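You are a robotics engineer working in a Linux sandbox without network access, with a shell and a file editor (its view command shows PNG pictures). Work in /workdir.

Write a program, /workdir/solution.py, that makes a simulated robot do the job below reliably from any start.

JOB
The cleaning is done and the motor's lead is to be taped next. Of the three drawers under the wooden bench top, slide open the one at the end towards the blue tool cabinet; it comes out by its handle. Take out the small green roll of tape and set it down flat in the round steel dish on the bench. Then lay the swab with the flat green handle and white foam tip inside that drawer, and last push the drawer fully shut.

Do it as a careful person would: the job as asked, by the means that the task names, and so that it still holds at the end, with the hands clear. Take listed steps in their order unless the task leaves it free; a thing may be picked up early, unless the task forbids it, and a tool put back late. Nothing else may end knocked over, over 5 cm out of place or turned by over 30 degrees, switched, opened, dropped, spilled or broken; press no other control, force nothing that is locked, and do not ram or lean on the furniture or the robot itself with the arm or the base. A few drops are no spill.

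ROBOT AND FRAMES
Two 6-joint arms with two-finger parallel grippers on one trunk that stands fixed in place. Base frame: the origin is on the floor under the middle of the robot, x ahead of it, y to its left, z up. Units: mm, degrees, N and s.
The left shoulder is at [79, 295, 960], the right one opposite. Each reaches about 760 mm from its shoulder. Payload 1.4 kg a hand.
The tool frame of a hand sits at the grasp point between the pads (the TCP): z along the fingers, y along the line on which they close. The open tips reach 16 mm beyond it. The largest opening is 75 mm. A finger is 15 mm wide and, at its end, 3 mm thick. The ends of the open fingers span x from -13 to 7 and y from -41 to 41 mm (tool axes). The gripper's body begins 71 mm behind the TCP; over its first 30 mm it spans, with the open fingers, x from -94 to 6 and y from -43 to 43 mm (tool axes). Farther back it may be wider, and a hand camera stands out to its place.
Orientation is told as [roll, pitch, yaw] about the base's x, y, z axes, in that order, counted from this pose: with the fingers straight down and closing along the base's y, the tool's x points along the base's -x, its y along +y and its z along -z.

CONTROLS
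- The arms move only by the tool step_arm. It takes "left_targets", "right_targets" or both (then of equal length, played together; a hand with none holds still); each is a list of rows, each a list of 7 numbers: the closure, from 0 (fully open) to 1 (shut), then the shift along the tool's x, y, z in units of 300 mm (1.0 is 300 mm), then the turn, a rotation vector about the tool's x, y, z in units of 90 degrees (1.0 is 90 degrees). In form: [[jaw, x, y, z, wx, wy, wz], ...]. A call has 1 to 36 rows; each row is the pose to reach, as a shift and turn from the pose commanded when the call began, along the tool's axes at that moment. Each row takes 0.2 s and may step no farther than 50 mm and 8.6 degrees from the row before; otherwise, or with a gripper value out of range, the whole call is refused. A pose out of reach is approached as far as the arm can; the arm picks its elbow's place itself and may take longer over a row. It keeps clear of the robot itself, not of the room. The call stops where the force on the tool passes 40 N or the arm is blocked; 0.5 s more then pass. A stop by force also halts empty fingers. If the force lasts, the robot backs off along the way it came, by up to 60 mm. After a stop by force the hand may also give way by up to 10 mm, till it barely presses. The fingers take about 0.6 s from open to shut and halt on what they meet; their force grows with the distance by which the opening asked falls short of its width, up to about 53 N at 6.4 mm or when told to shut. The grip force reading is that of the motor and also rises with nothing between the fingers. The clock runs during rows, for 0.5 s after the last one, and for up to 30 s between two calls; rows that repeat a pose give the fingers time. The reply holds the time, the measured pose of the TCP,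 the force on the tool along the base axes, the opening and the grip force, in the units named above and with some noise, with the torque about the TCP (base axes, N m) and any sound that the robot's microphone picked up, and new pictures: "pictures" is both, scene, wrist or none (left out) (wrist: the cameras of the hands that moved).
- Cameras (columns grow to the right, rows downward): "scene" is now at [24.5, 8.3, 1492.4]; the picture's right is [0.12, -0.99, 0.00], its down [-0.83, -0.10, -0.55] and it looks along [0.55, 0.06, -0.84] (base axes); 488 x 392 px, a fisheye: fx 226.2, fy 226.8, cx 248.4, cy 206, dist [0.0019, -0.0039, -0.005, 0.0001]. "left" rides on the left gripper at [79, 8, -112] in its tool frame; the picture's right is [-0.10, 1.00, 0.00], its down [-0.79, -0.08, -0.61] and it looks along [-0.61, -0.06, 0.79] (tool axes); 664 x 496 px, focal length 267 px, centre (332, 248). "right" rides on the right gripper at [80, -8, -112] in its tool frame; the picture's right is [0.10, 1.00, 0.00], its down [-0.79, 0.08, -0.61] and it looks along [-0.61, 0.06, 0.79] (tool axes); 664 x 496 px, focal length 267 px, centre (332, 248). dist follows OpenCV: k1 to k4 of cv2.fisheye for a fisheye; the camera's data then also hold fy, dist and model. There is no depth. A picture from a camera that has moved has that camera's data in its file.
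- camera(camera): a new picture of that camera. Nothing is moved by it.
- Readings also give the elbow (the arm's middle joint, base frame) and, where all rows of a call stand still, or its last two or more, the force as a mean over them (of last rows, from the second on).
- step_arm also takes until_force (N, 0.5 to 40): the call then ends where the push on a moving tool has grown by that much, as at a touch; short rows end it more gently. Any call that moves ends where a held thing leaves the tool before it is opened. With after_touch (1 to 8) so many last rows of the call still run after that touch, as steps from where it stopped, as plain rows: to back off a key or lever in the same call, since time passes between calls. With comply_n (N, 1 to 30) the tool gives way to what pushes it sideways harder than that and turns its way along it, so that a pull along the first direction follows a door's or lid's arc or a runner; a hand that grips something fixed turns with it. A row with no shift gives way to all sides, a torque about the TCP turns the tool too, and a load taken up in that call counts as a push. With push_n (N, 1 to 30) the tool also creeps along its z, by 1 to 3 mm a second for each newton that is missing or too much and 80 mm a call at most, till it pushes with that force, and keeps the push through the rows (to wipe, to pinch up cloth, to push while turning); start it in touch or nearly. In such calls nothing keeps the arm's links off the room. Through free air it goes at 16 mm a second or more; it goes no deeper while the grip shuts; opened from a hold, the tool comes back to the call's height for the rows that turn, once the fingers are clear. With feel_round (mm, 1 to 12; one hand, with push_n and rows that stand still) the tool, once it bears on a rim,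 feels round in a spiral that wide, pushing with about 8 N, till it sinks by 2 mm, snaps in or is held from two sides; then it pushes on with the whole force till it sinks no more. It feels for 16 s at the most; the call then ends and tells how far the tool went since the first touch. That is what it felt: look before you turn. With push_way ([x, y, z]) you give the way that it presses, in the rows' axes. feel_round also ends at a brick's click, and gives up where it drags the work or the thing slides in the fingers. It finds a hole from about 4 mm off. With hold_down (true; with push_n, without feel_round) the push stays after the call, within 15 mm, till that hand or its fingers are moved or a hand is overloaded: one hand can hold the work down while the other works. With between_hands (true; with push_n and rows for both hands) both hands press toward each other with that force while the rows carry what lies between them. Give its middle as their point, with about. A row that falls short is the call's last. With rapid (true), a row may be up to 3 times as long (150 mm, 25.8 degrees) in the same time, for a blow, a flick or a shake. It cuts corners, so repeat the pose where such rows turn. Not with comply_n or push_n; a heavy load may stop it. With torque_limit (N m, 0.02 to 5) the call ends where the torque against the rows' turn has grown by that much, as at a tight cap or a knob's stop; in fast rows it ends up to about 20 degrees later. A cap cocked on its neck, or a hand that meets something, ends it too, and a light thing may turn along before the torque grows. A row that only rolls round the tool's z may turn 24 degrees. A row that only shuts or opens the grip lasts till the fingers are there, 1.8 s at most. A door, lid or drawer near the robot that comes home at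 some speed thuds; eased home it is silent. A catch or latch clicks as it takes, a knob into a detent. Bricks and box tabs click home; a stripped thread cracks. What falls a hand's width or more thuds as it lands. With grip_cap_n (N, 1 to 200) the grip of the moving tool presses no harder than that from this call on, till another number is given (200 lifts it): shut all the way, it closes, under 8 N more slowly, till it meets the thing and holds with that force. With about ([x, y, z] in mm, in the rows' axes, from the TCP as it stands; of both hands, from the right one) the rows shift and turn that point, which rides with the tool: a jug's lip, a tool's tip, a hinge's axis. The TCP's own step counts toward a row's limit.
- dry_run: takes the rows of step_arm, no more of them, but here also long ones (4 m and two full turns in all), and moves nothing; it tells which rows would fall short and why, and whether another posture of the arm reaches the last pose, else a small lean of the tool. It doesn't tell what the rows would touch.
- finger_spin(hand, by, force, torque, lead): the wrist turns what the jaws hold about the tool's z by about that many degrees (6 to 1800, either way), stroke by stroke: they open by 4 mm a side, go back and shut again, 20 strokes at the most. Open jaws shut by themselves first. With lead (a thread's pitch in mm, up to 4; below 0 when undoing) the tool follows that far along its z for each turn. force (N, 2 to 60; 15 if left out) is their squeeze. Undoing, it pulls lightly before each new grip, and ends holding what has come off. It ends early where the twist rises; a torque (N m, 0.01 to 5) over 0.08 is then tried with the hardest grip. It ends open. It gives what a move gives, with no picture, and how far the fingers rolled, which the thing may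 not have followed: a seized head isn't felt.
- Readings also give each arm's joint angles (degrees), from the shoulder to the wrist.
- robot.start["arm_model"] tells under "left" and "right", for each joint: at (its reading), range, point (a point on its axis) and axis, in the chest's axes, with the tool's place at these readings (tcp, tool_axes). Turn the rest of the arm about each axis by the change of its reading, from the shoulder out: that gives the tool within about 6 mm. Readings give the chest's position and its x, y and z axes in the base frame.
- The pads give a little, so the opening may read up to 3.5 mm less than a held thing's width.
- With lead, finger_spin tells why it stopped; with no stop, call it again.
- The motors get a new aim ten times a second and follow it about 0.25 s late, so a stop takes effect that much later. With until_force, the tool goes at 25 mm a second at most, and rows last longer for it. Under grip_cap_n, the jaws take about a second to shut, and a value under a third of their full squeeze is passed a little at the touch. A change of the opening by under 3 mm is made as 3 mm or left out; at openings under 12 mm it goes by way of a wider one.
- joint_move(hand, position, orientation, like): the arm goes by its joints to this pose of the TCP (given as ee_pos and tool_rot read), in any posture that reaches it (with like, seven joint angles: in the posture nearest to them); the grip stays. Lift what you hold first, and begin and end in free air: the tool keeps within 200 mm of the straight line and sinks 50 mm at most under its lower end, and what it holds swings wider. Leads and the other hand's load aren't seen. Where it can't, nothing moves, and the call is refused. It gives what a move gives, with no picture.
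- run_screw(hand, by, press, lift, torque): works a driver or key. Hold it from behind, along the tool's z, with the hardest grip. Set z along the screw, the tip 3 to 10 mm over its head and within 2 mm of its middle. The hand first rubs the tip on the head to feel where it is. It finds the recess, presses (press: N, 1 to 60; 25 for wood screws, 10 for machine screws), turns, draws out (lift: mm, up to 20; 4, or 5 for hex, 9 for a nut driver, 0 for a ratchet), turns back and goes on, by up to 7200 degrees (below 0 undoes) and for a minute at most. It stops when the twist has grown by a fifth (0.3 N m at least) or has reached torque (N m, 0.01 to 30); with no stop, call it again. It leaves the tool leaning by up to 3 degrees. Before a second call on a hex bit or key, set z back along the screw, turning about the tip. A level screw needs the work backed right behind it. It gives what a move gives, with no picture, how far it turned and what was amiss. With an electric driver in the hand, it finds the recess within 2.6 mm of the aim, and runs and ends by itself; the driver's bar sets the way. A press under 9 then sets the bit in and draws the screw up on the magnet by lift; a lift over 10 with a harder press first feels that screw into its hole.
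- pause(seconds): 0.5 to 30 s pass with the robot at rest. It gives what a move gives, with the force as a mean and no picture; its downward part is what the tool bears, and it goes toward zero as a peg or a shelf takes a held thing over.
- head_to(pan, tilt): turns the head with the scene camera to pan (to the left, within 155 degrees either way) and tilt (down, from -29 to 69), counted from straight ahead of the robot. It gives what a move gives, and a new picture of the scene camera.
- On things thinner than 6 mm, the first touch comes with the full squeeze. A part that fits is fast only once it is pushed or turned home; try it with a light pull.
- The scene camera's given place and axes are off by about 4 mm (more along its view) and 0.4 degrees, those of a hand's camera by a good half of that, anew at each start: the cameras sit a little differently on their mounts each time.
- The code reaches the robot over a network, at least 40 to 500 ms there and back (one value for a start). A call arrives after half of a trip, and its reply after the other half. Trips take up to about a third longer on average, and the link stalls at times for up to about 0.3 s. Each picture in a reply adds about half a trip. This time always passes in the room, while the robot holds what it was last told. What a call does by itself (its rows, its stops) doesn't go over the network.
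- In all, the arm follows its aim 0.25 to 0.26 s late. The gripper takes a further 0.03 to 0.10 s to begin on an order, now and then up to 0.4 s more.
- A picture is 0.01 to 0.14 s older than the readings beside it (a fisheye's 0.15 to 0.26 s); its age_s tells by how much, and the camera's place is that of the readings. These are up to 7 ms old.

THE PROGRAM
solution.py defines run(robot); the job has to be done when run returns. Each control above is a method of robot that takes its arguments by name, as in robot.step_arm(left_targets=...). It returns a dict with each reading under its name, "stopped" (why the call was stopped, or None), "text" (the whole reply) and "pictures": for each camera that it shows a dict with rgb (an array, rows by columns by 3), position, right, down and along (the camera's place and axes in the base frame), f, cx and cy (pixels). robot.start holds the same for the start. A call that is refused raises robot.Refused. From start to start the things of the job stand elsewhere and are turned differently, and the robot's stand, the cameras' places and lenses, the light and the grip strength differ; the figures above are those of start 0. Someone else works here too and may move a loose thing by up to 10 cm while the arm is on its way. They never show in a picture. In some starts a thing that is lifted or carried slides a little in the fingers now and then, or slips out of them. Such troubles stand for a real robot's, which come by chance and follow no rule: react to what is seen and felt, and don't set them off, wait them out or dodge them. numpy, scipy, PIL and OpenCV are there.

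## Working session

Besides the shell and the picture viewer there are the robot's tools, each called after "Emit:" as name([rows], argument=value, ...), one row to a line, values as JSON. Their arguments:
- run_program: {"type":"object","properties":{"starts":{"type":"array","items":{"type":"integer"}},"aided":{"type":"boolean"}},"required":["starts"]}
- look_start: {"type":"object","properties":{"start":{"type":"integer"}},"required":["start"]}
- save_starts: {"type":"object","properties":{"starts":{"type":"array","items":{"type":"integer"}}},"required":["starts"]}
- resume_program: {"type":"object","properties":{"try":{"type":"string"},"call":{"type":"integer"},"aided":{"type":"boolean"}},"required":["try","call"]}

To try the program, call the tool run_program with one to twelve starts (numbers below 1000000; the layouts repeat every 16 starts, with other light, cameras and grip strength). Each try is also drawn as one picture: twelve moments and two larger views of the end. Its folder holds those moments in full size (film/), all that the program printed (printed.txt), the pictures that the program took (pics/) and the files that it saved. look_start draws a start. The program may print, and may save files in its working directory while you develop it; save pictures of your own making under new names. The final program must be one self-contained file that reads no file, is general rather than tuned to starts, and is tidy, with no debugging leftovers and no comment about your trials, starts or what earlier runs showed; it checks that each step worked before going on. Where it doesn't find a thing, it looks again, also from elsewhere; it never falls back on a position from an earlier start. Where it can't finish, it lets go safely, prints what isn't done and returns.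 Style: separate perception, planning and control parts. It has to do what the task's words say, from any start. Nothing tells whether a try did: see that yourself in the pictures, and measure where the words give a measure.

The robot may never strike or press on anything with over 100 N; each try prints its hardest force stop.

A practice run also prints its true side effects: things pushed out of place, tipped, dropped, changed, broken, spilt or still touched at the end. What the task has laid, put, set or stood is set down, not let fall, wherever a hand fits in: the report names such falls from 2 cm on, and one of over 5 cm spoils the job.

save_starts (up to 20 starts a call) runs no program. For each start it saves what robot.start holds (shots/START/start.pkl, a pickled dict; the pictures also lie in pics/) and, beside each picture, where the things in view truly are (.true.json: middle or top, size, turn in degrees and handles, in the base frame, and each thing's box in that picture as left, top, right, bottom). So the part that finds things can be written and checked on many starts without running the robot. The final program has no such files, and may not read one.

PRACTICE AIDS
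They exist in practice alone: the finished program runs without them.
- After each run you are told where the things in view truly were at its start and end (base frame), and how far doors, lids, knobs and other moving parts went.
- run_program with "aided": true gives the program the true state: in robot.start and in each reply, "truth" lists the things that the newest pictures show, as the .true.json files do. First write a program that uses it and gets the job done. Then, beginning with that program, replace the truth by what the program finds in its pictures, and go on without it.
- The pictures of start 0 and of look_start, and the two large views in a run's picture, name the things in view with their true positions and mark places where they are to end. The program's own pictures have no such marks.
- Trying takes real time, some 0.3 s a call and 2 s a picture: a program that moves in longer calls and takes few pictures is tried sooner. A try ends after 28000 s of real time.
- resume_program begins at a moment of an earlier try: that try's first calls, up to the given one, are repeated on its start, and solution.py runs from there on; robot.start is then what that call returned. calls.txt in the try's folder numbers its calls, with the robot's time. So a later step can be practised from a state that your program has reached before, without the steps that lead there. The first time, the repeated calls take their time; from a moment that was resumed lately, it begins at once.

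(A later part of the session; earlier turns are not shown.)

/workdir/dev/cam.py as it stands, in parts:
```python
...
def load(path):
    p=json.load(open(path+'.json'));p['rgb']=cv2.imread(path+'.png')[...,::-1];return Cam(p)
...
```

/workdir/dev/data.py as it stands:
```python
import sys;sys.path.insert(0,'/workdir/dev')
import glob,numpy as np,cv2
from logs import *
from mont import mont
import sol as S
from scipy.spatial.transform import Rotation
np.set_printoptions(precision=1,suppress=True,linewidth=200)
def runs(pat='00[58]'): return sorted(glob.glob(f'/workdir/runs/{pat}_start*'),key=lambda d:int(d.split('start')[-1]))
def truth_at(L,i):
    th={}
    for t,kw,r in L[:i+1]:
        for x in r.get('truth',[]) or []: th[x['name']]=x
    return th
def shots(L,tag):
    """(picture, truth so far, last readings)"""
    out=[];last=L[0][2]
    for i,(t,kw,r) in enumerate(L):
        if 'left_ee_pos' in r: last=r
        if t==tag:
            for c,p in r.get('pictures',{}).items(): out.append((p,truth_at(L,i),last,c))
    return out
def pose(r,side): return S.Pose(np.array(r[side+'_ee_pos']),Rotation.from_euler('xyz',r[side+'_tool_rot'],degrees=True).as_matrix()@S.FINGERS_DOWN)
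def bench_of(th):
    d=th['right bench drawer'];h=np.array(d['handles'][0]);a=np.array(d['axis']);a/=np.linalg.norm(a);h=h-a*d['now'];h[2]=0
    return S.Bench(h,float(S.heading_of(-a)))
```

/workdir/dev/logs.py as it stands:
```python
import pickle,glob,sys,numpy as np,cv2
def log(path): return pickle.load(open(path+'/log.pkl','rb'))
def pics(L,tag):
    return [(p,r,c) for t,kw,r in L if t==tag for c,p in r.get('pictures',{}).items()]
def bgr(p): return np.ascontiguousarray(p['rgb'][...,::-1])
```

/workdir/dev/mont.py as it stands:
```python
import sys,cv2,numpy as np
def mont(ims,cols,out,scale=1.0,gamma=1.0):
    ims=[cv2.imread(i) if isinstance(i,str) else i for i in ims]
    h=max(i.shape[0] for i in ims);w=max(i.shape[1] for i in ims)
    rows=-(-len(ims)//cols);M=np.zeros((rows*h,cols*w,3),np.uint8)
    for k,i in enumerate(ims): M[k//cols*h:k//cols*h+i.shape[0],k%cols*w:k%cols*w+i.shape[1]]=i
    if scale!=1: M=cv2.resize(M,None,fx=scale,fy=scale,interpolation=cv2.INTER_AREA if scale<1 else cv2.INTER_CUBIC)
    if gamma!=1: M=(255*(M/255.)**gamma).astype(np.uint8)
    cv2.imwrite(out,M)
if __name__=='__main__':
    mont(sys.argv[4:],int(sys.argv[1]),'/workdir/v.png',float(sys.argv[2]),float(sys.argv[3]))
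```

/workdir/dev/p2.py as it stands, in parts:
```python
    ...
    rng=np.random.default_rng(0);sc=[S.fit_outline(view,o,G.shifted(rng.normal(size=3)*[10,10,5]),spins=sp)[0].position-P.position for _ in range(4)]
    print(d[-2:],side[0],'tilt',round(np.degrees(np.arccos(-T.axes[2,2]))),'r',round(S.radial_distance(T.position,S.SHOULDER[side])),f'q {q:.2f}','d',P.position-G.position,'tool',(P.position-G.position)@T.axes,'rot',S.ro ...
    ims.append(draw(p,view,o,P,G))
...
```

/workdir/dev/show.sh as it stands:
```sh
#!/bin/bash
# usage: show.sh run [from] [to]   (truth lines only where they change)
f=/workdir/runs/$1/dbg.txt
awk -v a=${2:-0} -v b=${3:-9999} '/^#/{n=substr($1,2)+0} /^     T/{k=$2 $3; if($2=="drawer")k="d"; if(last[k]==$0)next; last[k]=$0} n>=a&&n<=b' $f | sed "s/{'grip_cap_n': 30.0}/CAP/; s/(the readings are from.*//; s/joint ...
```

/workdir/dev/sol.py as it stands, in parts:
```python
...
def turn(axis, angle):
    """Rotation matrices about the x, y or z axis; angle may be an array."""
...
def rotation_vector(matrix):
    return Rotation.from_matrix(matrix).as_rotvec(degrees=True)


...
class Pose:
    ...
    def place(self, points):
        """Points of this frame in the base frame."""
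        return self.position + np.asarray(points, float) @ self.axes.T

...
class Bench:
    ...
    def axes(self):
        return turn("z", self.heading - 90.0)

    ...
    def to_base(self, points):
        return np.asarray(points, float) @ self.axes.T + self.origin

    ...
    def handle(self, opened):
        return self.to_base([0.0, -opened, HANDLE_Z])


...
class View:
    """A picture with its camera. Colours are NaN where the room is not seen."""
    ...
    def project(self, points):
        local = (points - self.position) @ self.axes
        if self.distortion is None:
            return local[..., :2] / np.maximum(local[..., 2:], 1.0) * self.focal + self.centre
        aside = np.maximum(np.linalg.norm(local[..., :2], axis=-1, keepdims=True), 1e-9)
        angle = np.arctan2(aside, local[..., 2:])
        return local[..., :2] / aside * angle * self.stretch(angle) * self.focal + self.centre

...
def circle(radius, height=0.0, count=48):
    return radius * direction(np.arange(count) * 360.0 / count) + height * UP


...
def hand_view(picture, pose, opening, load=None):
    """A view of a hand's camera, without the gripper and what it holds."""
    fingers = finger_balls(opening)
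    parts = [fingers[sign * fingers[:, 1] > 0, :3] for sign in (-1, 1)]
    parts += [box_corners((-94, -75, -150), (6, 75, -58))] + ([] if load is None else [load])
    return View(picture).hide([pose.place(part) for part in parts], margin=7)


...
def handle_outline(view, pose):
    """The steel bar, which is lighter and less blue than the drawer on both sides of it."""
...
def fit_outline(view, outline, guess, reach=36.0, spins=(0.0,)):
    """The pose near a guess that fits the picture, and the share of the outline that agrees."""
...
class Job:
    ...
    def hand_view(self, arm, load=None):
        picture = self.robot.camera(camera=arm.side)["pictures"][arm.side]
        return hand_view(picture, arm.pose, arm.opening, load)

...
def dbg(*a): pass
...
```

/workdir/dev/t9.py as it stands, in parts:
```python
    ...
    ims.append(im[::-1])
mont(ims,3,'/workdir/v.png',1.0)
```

```bash
cd /workdir && dev/show.sh 012_start36 64 100 | cut -c1-150 | grep -v "T drawer" ; echo; dev/show.sh 012_start35 76 90 | cut -c1-150;  echo; dev/show.sh 012_start37 86 97 | cut -c1-200; echo;  dev/show.sh 012_start40 46 63 | cut -c1-150
```

```text
#64 t=179.2 l n=2 p=[743.3 484.8 885.7] F=[-5.6 -1.5 -1.8] o=59.9 g=30.7   
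     T tape [747.0 486.0 873.0] -29.0 22
#65 camera {'camera': 'left'} 
DISH 0.72 [10.5 -2.4 -2.8] (array([745.6 481.8 805.1]) array([-0.7 -1.9  0. ]))
#66 t=182.4 l n=6 p=[745.8 483.2 847.6] F=[-13.3 -3.4 1.3] o=59.9 g=30.9   
     T tape [749.0 484.0 836.0] -29.0 21
#67 t=183.5 l n=1 p=[744.3 485.6 840.6] F=[6.7 1.6 -1.2] o=59.7 g=30.2   
     T tape [747.0 483.0 828.0] -29.0 20
#68 t=184.8 l n=1 p=[745.4 482.2 836.6] F=[13.4 3.9 -1.8] o=59.7 g=30.5   
     T tape [748.0 483.0 823.0] -29.0 20
#69 t=186.2 l n=2 p=[744.1 485.7 834.9] F=[-13.5 -3.3 1.4] o=59.7 g=30.0   
     T tape [749.0 483.0 823.0] -29.0 20
#70 t=187.7 l n=3 p=[750.9 483.5 835.4] F=[5.8 2.3 1.0] o=59.7 g=30.7   
     T tape [754.0 485.0 824.0] -29.0 22
LOWERED 5.72
#71 t=189.0 l n=2 p=[750.9 483.9 836.8] F=[5.6 1.7 -0.2] o=59.7 g=30.6   
     T tape [754.0 484.0 824.0] -29.0 21
#72 t=190.7 l n=3 p=[750.8 484.0 836.5] F=[-0.2 0.5 1.8] o=72.9 g=0.1 CAP  
     T tape [756.0 485.0 813.0] -27.0 0
#73 t=192.7 l n=5 p=[744.8 486.5 891.9] F=[-1.0 0.2 -2.1] o=72.9 g=0.1   
#74 t=194.3 l n=3 p=[715.8 475.1 917.5] F=[-11.6 -2.3 -1.8] o=72.9 g=0.0   
#75 t=200.9 l n=28 p=[-120.1 517.9 1002.5] F=[4.0 -3.3 -2.8] o=72.9 g=0.0   
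#76 head_to {'pan': 18.40275319749669 'tilt': 55.0} 
#77 head_to {'pan': 53.40275319749669 'tilt': 55.0} 
#78 head_to {'pan': -16.59724680250331 'tilt': 55.0} 
LOCATED tape [377.8 860.3 809.5] 0.0 [734.7 482.2 800. ]
TAKE left t45.0 h90 [377.8 852.6 815.6] hov[ -0.  -17.3  70. ] goal=False q=[ 55.7  69.2  41.9  29.3  23.5 -25.7]
#79 t=213.2 l n=20 p=[380.3 840.0 906.9] F=[-7.9 -9.8 -2.6] o=72.9 g=0.0   
#80 camera {'camera': 'left'} 
SETBACK the tape is not where it was
#81 t=218.9 l n=20 p=[-120.8 517.9 1003.3] F=[0.2 0.0 -0.1] o=72.9 g=0.0   
#82 head_to {'pan': 18.40275319749669 'tilt': 55.0} 
#83 head_to {'pan': 53.40275319749669 'tilt': 55.0} 
#84 head_to {'pan': -16.59724680250331 'tilt': 55.0} 
LOCATED tape [378.1 861.2 809.5] 0.0 [735.2 484.3 800. ]
TAKE left t45.0 h90 [378.1 853.4 815.6] hov[ -0.  -17.3  70. ] goal=False q=[ 55.7  69.6  41.1  29.7  23.5 -25.7]
#85 t=231.6 l n=20 p=[380.4 840.4 906.6] F=[-7.4 -9.4 -2.1] o=72.9 g=0.1   
#86 camera {'camera': 'left'} 
SETBACK the tape is not where it was
#87 t=237.3 l n=20 p=[-121.1 517.6 1003.3] F=[4.0 -3.4 -2.9] o=72.9 g=0.1   
#88 head_to {'pan': 18.40275319749669 'tilt': 55.0} 
#89 head_to {'pan': 53.40275319749669 'tilt': 55.0} 
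#90 head_to {'pan': -16.59724680250331 'tilt': 55.0} 
LOCATED tape [377.9 861.4 809.5] 0.0 [734.6 483.5 800. ]
TAKE left t45.0 h90 [377.9 853.6 815.6] hov[ -0.  -17.3  70. ] goal=False q=[ 55.8  69.7  41.   29.7  23.4 -25.7]
#91 t=250.3 l n=20 p=[379.9 841.2 908.1] F=[4.0 4.7 0.7] o=72.9 g=0.0   
#92 camera {'camera': 'left'} 
SETBACK the tape is not where it was
#93 t=256.5 l n=20 p=[-120.2 517.8 1003.1] F=[5.3 -3.4 -4.0] o=72.9 g=0.0   
#94 head_to {'pan': 18.40275319749669 'tilt': 55.0} 
#95 head_to {'pan': 53.40275319749669 'tilt': 55.0} 
#96 head_to {'pan': -16.59724680250331 'tilt': 55.0} 
LOCATED tape [749.3 496.9 809.5] 0.0 [736.1 484.  800. ]
#97 head_to {'pan': 18.40275319749669 'tilt': 55.0} 
LOCATED swab [698.7 214.  806. ] 35.77 [735.8 483.7 800. ]
TAKE left t45.0 h24 [691.6 210.9 815.6] hov[-15.9  -7.   70. ] goal=False q=[-12.7  70.5  39.2  31.5  24.8 -27.6]
#98 t=284.5 l n=36 p=[680.1 202.2 906.8] F=[-10.4 3.8 -2.6] o=36.7 g=0.1   
#99 camera {'camera': 'left'} 
SEEN swab [711.9 204.8 810. ] 34.4 [0. 0. 0.]
#100 t=286.9 l n=2 p=[690.5 193.9 894.5] F=[-9.2 3.1 -0.8] o=36.7 g=0.1   

#76 camera {'camera': 'left'} 
LOCATED tape [652.6 399.  809.5] 0.0 [660.1 393.9 800. ]
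#77 t=205.7 l n=24 p=[-120.9 517.0 1003.5] F=[3.8 -3.7 -3.7] o=73.0 g=0.0   
#78 head_to {'pan': 8.54818634297899 'tilt': 55.0} 
LOCATED swab [440.5 236.9 806. ] 110.15 [660.2 394.8 800. ]
TAKE left t40.0 h-70 [438.1 243.5 816.1] hov[-5.4 14.8 70. ] goal=False q=[  2.   25.8 115.7  23.9 -37.6  66.8]
#79 t=222.1 l n=21 p=[364.1 484.5 925.8] F=[1.4 1.8 2.3] o=35.0 g=0.1   
#80 t=224.5 l n=8 p=[437.9 260.4 900.1] F=[3.8 1.5 0.3] o=35.0 g=0.1   
#81 camera {'camera': 'left'} 
SEEN swab [438.  224.3 803.7] 114.05 [0. 0. 0.]
#82 t=226.8 l n=2 p=[428.3 244.5 884.7] F=[4.9 2.0 -0.3] o=35.0 g=0.0   
     T swab [486.0 226.0 806.0] 112.0 1
#83 t=228.6 l n=4 p=[433.9 230.3 836.3] F=[-6.3 -0.8 0.5] o=35.0 g=0.1   
     T swab [489.0 226.0 806.0] 111.0 1
#84 camera {'camera': 'left'} 
SETBACK the swab is not where it was
#85 t=231.3 l n=5 p=[434.3 246.4 888.0] F=[2.7 -0.5 -1.8] o=35.0 g=0.0   
#86 t=236.5 l n=21 p=[43.2 611.9 964.1] F=[0.0 4.0 -0.6] o=35.0 g=0.1   
#87 t=239.0 l n=8 p=[-122.3 517.7 1000.4] F=[3.0 -2.3 -3.4] o=35.0 g=0.1   
#88 head_to {'pan': 8.54818634297899 'tilt': 55.0} 
LOCATED swab [498.3 228.7 806. ] 110.15 [659.9 394.8 800. ]
TAKE left t40.0 h-70 [495.9 235.4 816.1] hov[-5.4 14.8 70. ] goal=False q=[  0.6  35.9  99.   29.3 -37.3  65.1]
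#89 t=255.6 l n=21 p=[396.5 511.4 926.8] F=[-4.7 -5.7 -2.1] o=35.0 g=0.0   
#90 t=258.3 l n=9 p=[494.9 252.8 901.4] F=[-2.9 -1.4 0.2] o=35.0 g=0.0   

#86 t=228.8 l n=9 p=[347.4 425.8 762.0] F=[-1.1 0.6 1.8] o=0.0 g=44.1   
#87 t=230.2 l n=2 p=[338.2 413.9 751.2] F=[-0.6 1.2 2.7] o=0.0 g=44.0   
#88 t=232.0 l n=4 p=[346.0 391.8 722.8] F=[-2.4 1.2 2.6] o=0.0 g=43.8   
     T drawer 303.8
     T swab [303.0 167.0 674.0] -104.0 1
#89 t=236.5 l n=18 p=[489.4 240.7 719.6] F=[-6.6 0.0 4.9] o=0.0 g=43.8   
     T drawer 109.4
     T swab [441.0 30.0 674.0] -104.0 1
#90 t=238.2 l n=4 p=[464.2 275.7 741.1] F=[3.2 0.0 -2.0] o=0.0 g=43.4   
#91 t=245.9 l n=27 p=[-119.3 515.7 1004.1] F=[-0.5 0.5 0.2] o=0.0 g=43.6  stopped in row 27 (left hand): the arm was blocked; the commanded pose is now the measured one ['stopped in row 27 (left hand)
SETBACK the left arm was stopped on its way
#92 t=253.5 l n=27 p=[508.9 326.7 744.7] F=[-4.2 -1.5 2.4] o=0.0 g=44.0   
#93 t=254.9 l n=2 p=[502.4 320.8 732.9] F=[-1.2 -0.2 1.9] o=0.0 g=43.5   
#94 t=256.7 l n=4 p=[512.2 289.3 715.2] F=[-2.4 -1.2 2.7] o=0.0 g=44.5   
#95 t=259.2 l n=8 p=[573.8 227.1 716.6] F=[-10.0 1.2 6.9] o=0.0 g=43.9   
     T drawer 30.1
     T swab [497.0 -26.0 674.0] -104.0 1
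#96 t=263.6 l n=25 p=[594.8 204.5 714.5] F=[3.2 2.3 -2.6] o=0.0 g=44.1 {'until_force': 14.0} stopped in row 17 (left hand): the force on the tool changed by as much as was asked; the commanded pose no
     T drawer -0.0
     T swab [518.0 -48.0 674.0] -104.0 1
#97 t=265.3 l n=15 p=[592.6 204.4 712.3] F=[3.7 1.5 -2.0] o=0.0 g=44.0 {'until_force': 14.0} stopped in row 4 (left hand): the force on the tool changed by as much as was asked; the commanded pose now

#46 t=105.3 r n=3 p=[572.4 -321.4 861.5] F=[-13.3 3.7 -0.7] o=72.8 g=0.1   
#47 t=107.0 r n=5 p=[576.7 -319.5 912.9] F=[-6.6 0.2 -2.2] o=72.8 g=0.1   
#48 t=113.0 r n=26 p=[-120.5 -518.2 1004.8] F=[3.2 1.3 -2.3] o=72.8 g=0.1   
#49 head_to {'pan': -4.832102901999605 'tilt': 55.0} 
LOCATED tape [ 572.9 -298.9  809.5] 0.0 [ 774.5 -194.2  800. ]
TAKE right t45.0 h30 [ 566.2 -302.8  815.6] hov[-15.   -8.7  70. ] goal=False q=[ -6.1  37.8 101.5   1.8  24.6 -27.3]
#50 t=125.8 r n=23 p=[502.0 -328.9 1019.2] F=[-0.7 -0.6 0.0] o=72.8 g=0.0   
#51 t=127.8 r n=6 p=[560.4 -315.6 906.8] F=[-3.2 -0.3 2.1] o=72.8 g=0.0   
#52 camera {'camera': 'right'} 
SEEN tape [ 572.2 -300.8  818.1] 0.0 [ 3.8 -2.3  0. ]
#53 t=129.9 r n=4 p=[563.2 -304.5 853.7] F=[0.0 -0.2 3.7] o=72.8 g=0.1   
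#54 t=130.8 r n=1 p=[566.6 -305.6 857.7] F=[-5.5 2.6 -0.3] o=72.8 g=0.1   
#55 camera {'camera': 'right'} 
SEEN tape [ 570.1 -302.9  819.4] 0.0 [ 3.1 -2.3  0. ]
#56 t=132.6 r n=3 p=[563.2 -307.6 836.1] F=[-0.8 0.9 1.7] o=72.8 g=0.0   
#57 t=133.8 r n=1 p=[563.4 -306.2 828.6] F=[2.1 -0.1 1.2] o=72.8 g=0.1   
#58 t=134.7 r n=1 p=[563.7 -307.4 824.9] F=[-1.1 -1.2 4.5] o=72.8 g=0.5   
#59 t=135.7 r n=1 p=[563.7 -305.0 824.2] F=[-2.7 -0.5 7.7] o=72.8 g=0.1   
#60 t=136.6 r n=1 p=[563.6 -305.2 823.4] F=[-4.6 -1.7 9.7] o=72.8 g=0.4   
#61 camera {'camera': 'right'} 
SEEN tape [ 576.8 -312.8  813.3] 0.0 [-3.1  4.1  0. ]
OFFSET -2.06 [  3.5 -13.7  11.6]
SETBACK the fingers came down beside the tape
#62 t=138.9 r n=5 p=[567.4 -305.1 862.9] F=[3.0 -0.5 -2.9] o=72.8 g=0.1   
#63 t=140.2 r n=3 p=[547.8 -315.1 894.7] F=[8.3 -2.0 -0.9] o=72.8 g=0.1   
```

```bash
cd /workdir && cat > /tmp/a.py <<'EOF'
import sys;sys.path.insert(0,'/workdir/dev')
from data import *
ims=[]
for run,ns in (('012_start36',(11,17,23,146,80,76)),('012_start40',(52,55,61))):
  L=log('/workdir/runs/'+run)
  for n in ns:
   for t,kw,r in L:
    if kw.get('n')==n:
        im=list(r['pictures'].values())[0]['rgb'][...,::-1].copy();cv2.putText(im,f'{run[9:]}#{n}',(5,25),0,0.8,(0,255,255),2);ims.append(im)
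mont(ims,3,'/workdir/v.png',0.8,0.7)
EOF
python3 /tmp/a.py; dev/show.sh 012_start36 8 12
```

```text
#8 t=36.4 r n=36 p=[645.9 -39.9 916.5] F=[0.7 -0.9 1.9] o=75.1 g=0.0   
#9 t=38.7 r n=7 p=[579.7 88.3 759.8] F=[-5.1 -3.6 2.7] o=75.1 g=0.1   
#10 t=40.2 r n=3 p=[569.8 87.1 735.9] F=[-2.2 -1.8 4.2] o=75.1 g=0.1   
#11 camera {'camera': 'right'} 
HANDLE 0.42 [-22.9  -5.6  -0.8]
SETBACK the drawer's handle is not where it should be
#12 t=51.7 r n=36 p=[105.8 -624.8 1029.4] F=[1.2 -1.7 1.2] o=75.1 g=0.1   
```

View /workdir/v.png

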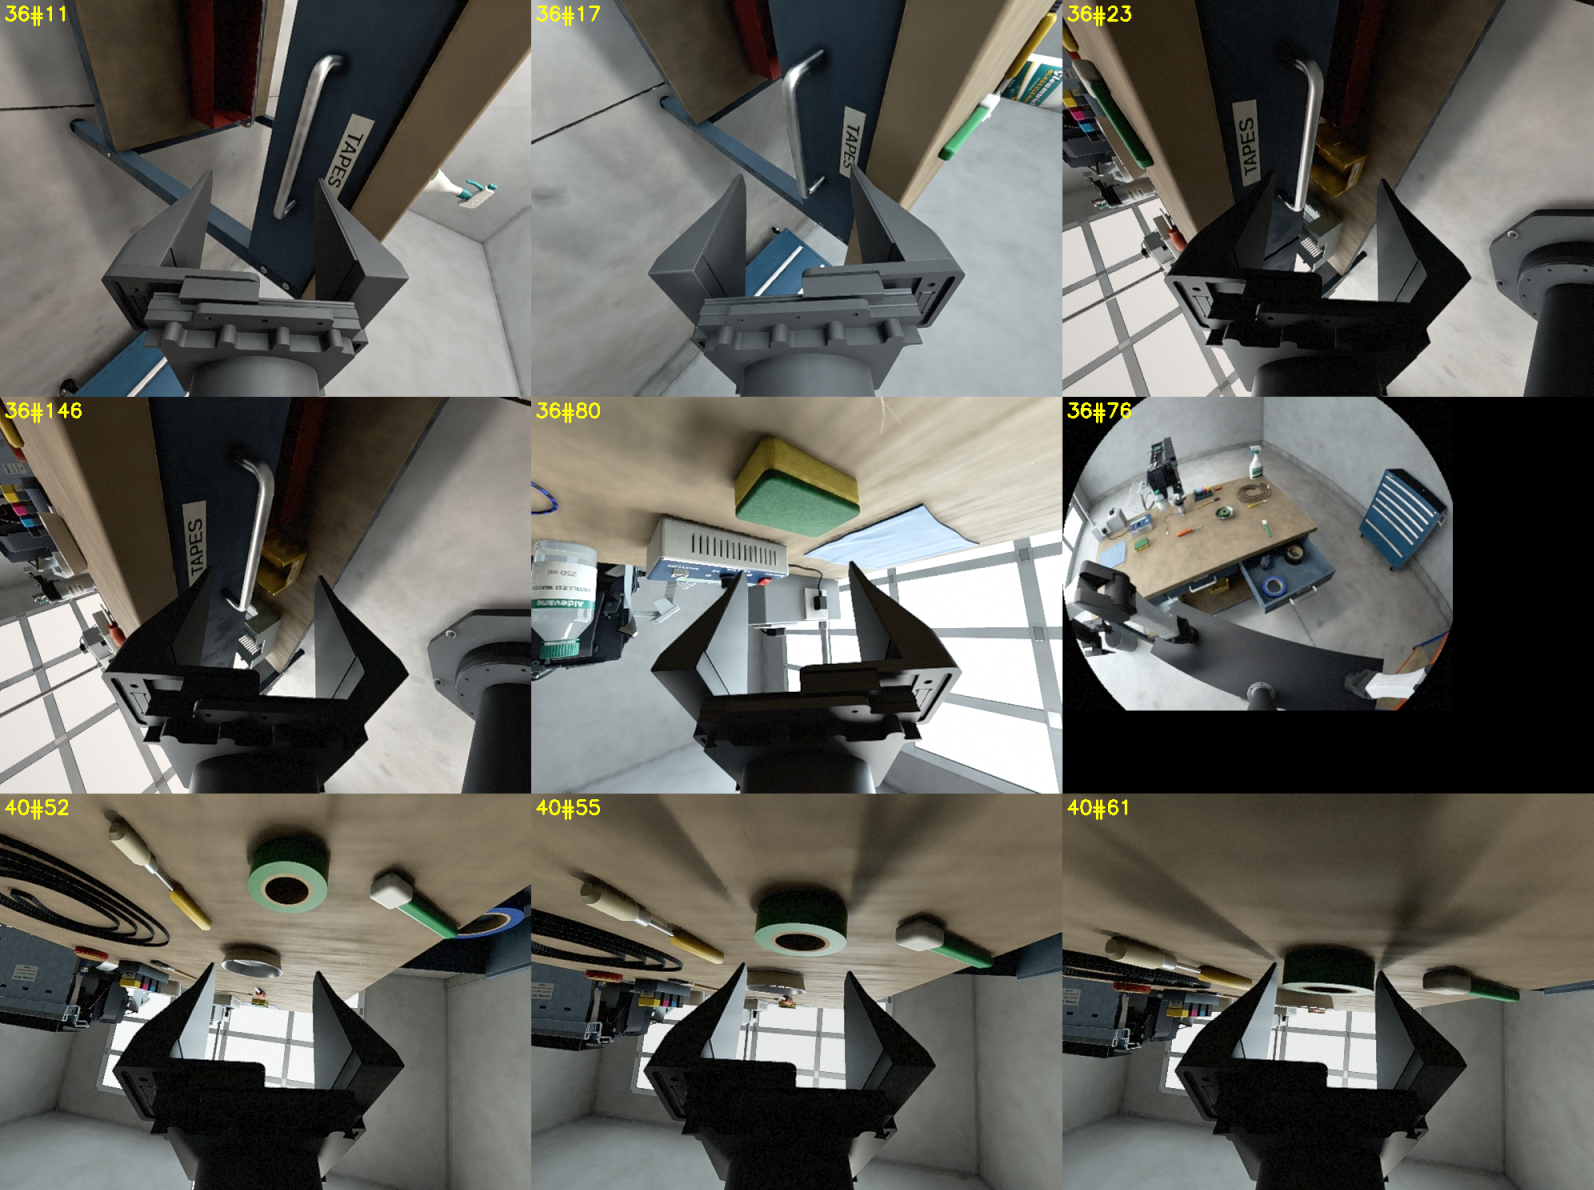

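```bash
cd /workdir && cat > dev/p4.py <<'EOF'
"""all hand-camera looks of the full-job runs, with truth"""
from data import *
import re,pickle,os
def cases(pats):
    out=[]
    for pat in pats:
      for d in runs(pat):
        if not os.path.exists(d+'/log.pkl'): continue
        L=log(d);txt=[l for l in open(d+'/dbg.txt').read().split('\n') if not l.startswith('     T')];marks={}
        for l,m in zip(txt,txt[1:]):
            if l.startswith('#') and ' camera ' in l:
                kind='handle' if m.startswith('HANDLE') else 'dish' if m.startswith('DISH') else 'tape' if re.match('SEEN tape|SETBACK the tape is not',m) else 'swab' if re.match('SEEN swab|SETBACK the swab is not',m) else None
                if kind: marks[int(l.split()[0][1:])]=kind,m
        last=None
        for i,(t,kw,r) in enumerate(L):
            if 'left_ee_pos' in r: last=r
            if kw.get('n') in marks:
                side=kw['camera'];th=truth_at(L,i)
                out.append(dict(name=f"{d.split('/')[-1]}#{kw['n']}",run=d,n=kw['n'],kind=marks[kw['n']][0],said=marks[kw['n']][1],pic=r['pictures'][side],tool=pose(last,side),opening=last[side+'_opening'],side=side,th=th))
    return out
if __name__=='__main__':
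    C=cases(sys.argv[1:]);pickle.dump(C,open('/tmp/looks.pkl','wb'));print(len(C))
EOF
python3 dev/p4.py 010 012; cat > dev/p5.py <<'EOF'
from data import *
import pickle,time
C=[c for c in pickle.load(open('/tmp/looks.pkl','rb')) if c['kind']=='handle'];ims=[]
for c in C:
    T=c['tool'];p=c['pic'];b=bench_of(c['th']);G=S.Pose(b.handle(c['th']['right bench drawer']['now']),b.axes)
    view=S.hand_view(p,T,c['opening']);t0=time.time()
    P,q=S.fit_outline(view,S.handle_outline,G,spins=(-6,-3,0,3,6));t1=time.time()
    rng=np.random.default_rng(0);sc=[S.fit_outline(view,S.handle_outline,S.Pose(G.position+rng.normal(size=3)*[10,10,3],S.turn('z',rng.normal()*1)@G.axes),spins=(-6,-3,0,3,6)) for _ in range(4)]
    print(c['name'][9:],c['side'][0],f'q {q:.2f}','d',(P.position-G.position)@b.axes,'rot',S.rotation_vector(P.axes@G.axes.T)@b.axes,'scatter',np.abs(np.array([s[0].position-P.position for s in sc])@b.axes).max(0),f'minq {min(s[1] for s in sc):.2f} {t1-t0:.1f}s',c['said'][6:])
    im=(255*(bgr(p)/255.)**.7).astype(np.uint8);im[~np.isfinite(view.colours[...,0])]//=2
    im=cv2.resize(im,None,fx=2,fy=2);px=view.project(P.place(S.handle_outline(view,P)[0]));cc=px.mean(0)
    for x in px: cv2.circle(im,tuple(np.int32(x*2+1)),1,(0,0,255),-1)
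    im=cv2.warpAffine(im,np.float32([[1,0,-cc[0]*2+110],[0,1,-cc[1]*2+270]]),(220,540));cv2.putText(im,c['name'][9:],(5,15),0,0.5,(0,255,255));ims.append(im)
mont(ims,8,'/workdir/v.png',0.9)
EOF
python3 dev/p5.py
```

```text
155
33#10 l q 0.91 d [  6.  -21.   10.3] rot [-1.5  4.8 -8.9] scatter [0.1 1.1 0.4] minq 0.89 0.6s  0.9 [ 12.4 -18.8  10.5]
34#10 l q 0.97 d [ 6.6 -4.3 -2.4] rot [-1.8  6.7  9.3] scatter [0.3 0.9 0.3] minq 0.97 0.7s  0.97 [ 9.2  6.1 -2.3]
34#115 l q 0.96 d [ 7.  -1.5 -3.7] rot [-1.5  5.8  6.8] scatter [0.7 1.6 0.4] minq 0.96 0.6s  0.96 [ 9.1  3.5 -3.4]
35#11 r q 0.94 d [ 1.4 -6.9  8.3] rot [0.2 8.4 9.8] scatter [0.1 0.6 0.3] minq 0.93 0.4s  0.94 [-10.4 -15.8   8.4]
35#139 r q 0.93 d [ 1.9 -7.2  8.2] rot [ 0.4  8.5 10.3] scatter [0.2 0.6 0.3] minq 0.89 0.5s  0.94 [ -9.7 -15.6   8.2]
36#11 r q 0.42 d [-32.4  -7.7   0.2] rot [-0.1  2.  -5.5] scatter [7.5 9.4 4.5] minq 0.42 0.4s  0.42 [-22.9  -5.6  -0.8]
36#17 l q 0.38 d [-7.5 -0.6  4.7] rot [-0.3  2.2 -0.9] scatter [4.4 4.3 4.4] minq 0.38 0.4s  0.42 [ 2.7 -0.4  3.4]
36#23 r q 0.71 d [-14.8  -0.9  19.5] rot [ 0.3  3.7 -3.5] scatter [16.3 20.7 12.2] minq 0.61 0.4s  0.79 [-6.   0.7 18. ]
36#146 r q 0.56 d [-17.8   9.6  15.2] rot [2.6 9.6 2.5] scatter [16.2  9.8  9.3] minq 0.56 0.4s  0.57 [-13.4  24.1  -1.9]
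37#10 l q 0.95 d [ 13.2 -26.7  14.7] rot [ 0.2  5.2 10.3] scatter [0.3 1.3 0.2] minq 0.93 0.4s  0.96 [ 14.1 -25.3  14.7]
37#101 l q 0.90 d [ 13.  -29.5  15.3] rot [ 0.1  5.2 11.2] scatter [0.3 0.9 0.1] minq 0.91 0.4s  0.91 [ 13.7 -27.4  15.2]
39#11 r q 0.82 d [ 8.1 -6.  -6.5] rot [-1.3 -4.6 -6.4] scatter [0.9 1.2 0.8] minq 0.84 0.6s  0.9 [10.1 -3.2 -7.3]
39#204 r q 0.84 d [ 9.3 -5.9 -6.2] rot [-1.2 -4.5 -6.1] scatter [7.3 3.9 2.8] minq 0.75 0.4s  0.84 [12.4 -3.7 -6.6]
40#10 l q 0.86 d [-9.  -7.5  0.4] rot [  1.   -7.8 -16.1] scatter [23.2 17.7  7.5] minq 0.72 0.3s  0.88 [-5.6 -3.7  0.9]
40#142 l q 0.85 d [-8.8 -8.   0.2] rot [  1.5  -7.7 -15.2] scatter [23.2 24.   9.8] minq 0.70 0.3s  0.91 [-5.6 -5.   1. ]
48#11 r q 0.85 d [-5.   2.5 -2.5] rot [-0.4  1.7  4.7] scatter [1.4 0.4 0.3] minq 0.84 0.3s  0.84 [-0.1  7.2 -2.5]
48#142 r q 0.84 d [-2.4  3.6 -3.5] rot [-0.3  1.4  4.2] scatter [0.1 0.9 0.6] minq 0.85 0.4s  0.86 [ 2.6  1.7 -3.7]
```

View /workdir/v.png

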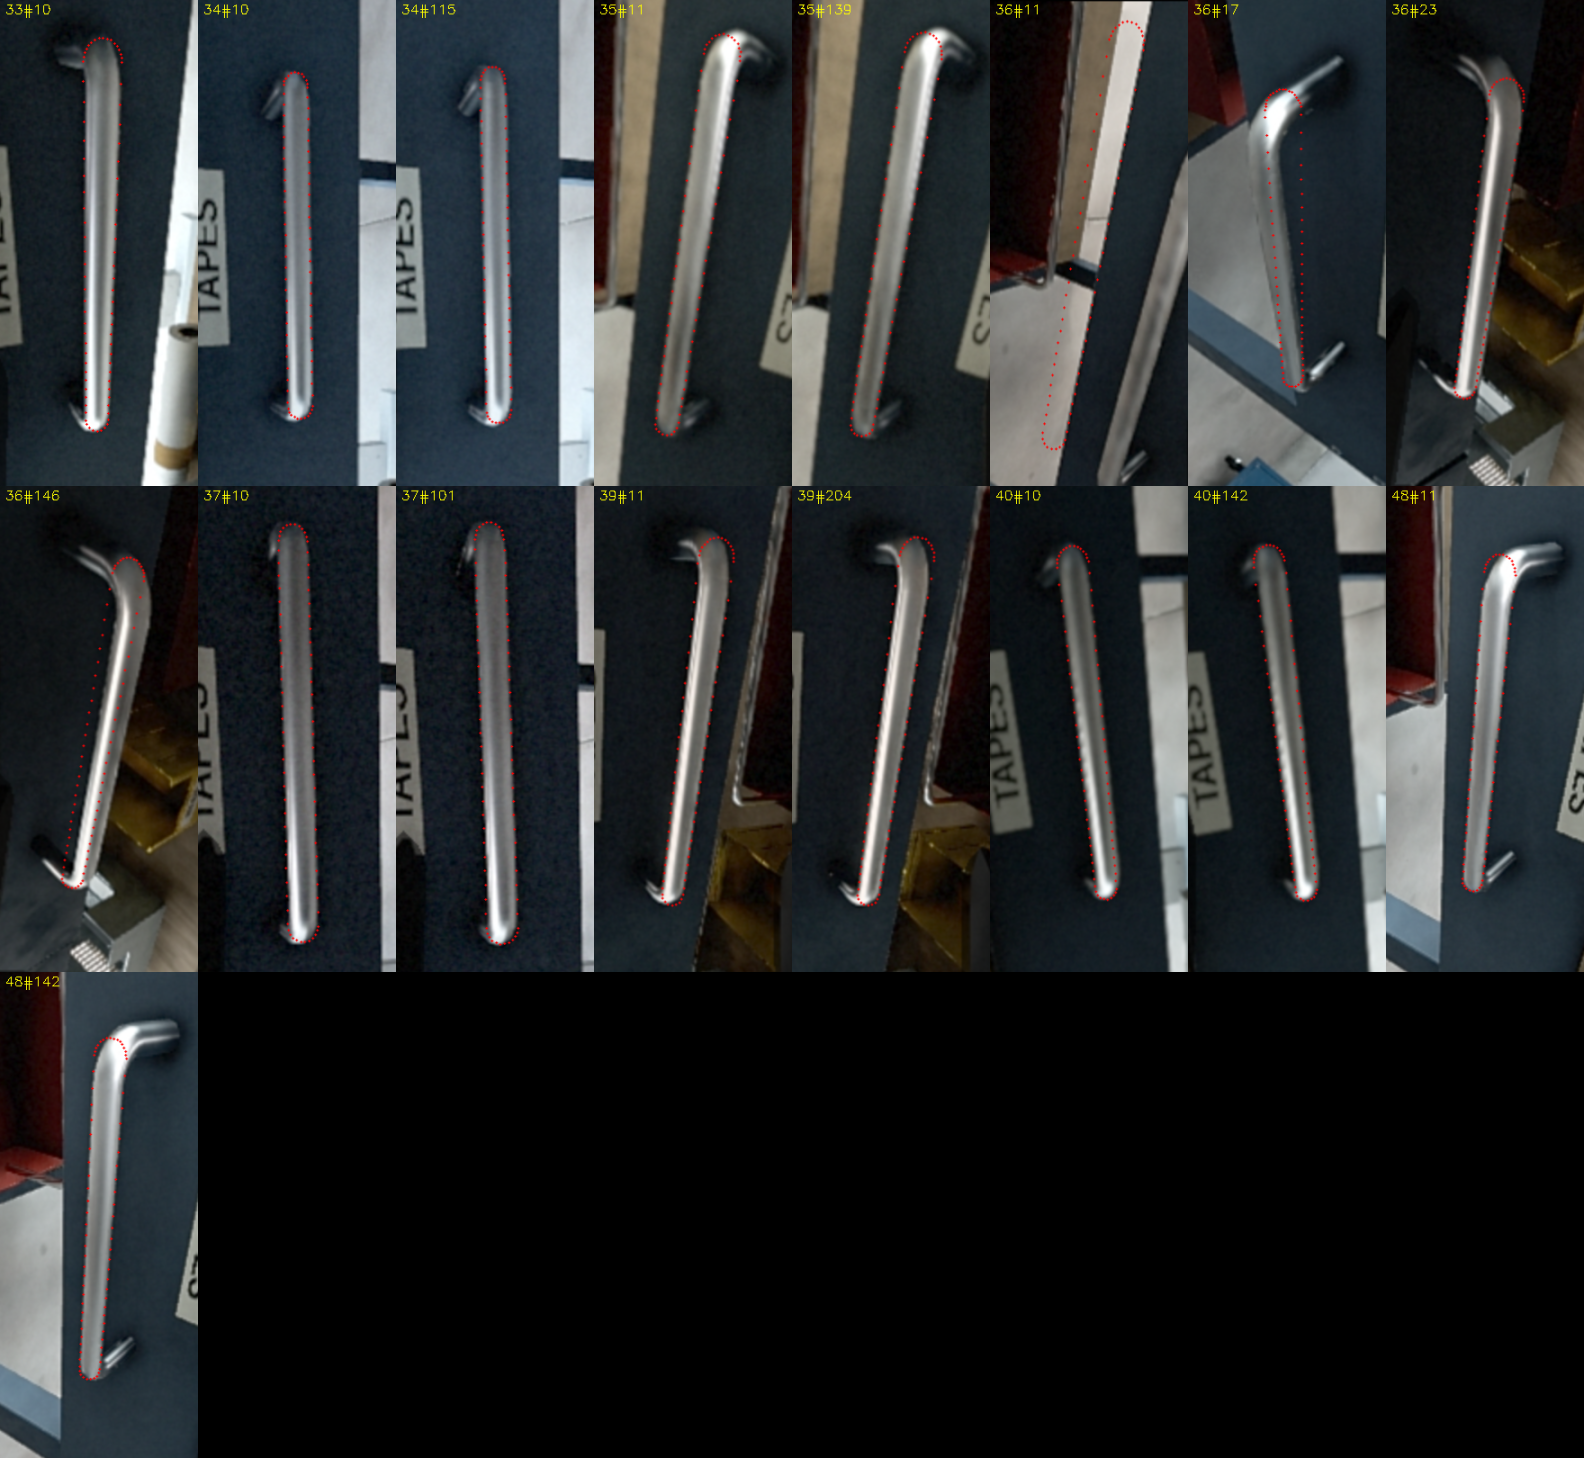

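```bash
cd /workdir && cat > /tmp/a.py <<'EOF'
import sys;sys.path.insert(0,'/workdir/dev')
from data import *
import pickle
C=[c for c in pickle.load(open('/tmp/looks.pkl','rb')) if c['kind']=='handle'];ims=[]
for c in C:
    if c['name'][9:] not in('48#11','34#10','39#11','36#17','40#10','35#11'): continue
    T=c['tool'];p=c['pic'];b=bench_of(c['th']);view=S.View(p)
    u,z=np.meshgrid(np.arange(-230,230,.5),np.arange(810,600,-.5))
    px=np.float32(view.project(b.to_base(np.dstack([u,0*u+38,z]))))
    im=cv2.remap((255*(bgr(p)/255.)**.6).astype(np.uint8),px,None,cv2.INTER_LINEAR)
    for zz in range(620,810,20): cv2.putText(im,str(zz),(0,(810-zz)*2+4),0,0.4,(0,255,255));cv2.line(im,(30,(810-zz)*2),(50,(810-zz)*2),(0,255,255))
    for uu in range(-200,201,50): cv2.line(im,((uu+230)*2,0),((uu+230)*2,15),(0,255,255))
    cv2.putText(im,c['name'][9:],(60,415),0,0.6,(0,255,255));ims.append(im)
mont(ims,2,'/workdir/v.png',0.9)
EOF
python3 /tmp/a.py
```

```text
(no output)
```

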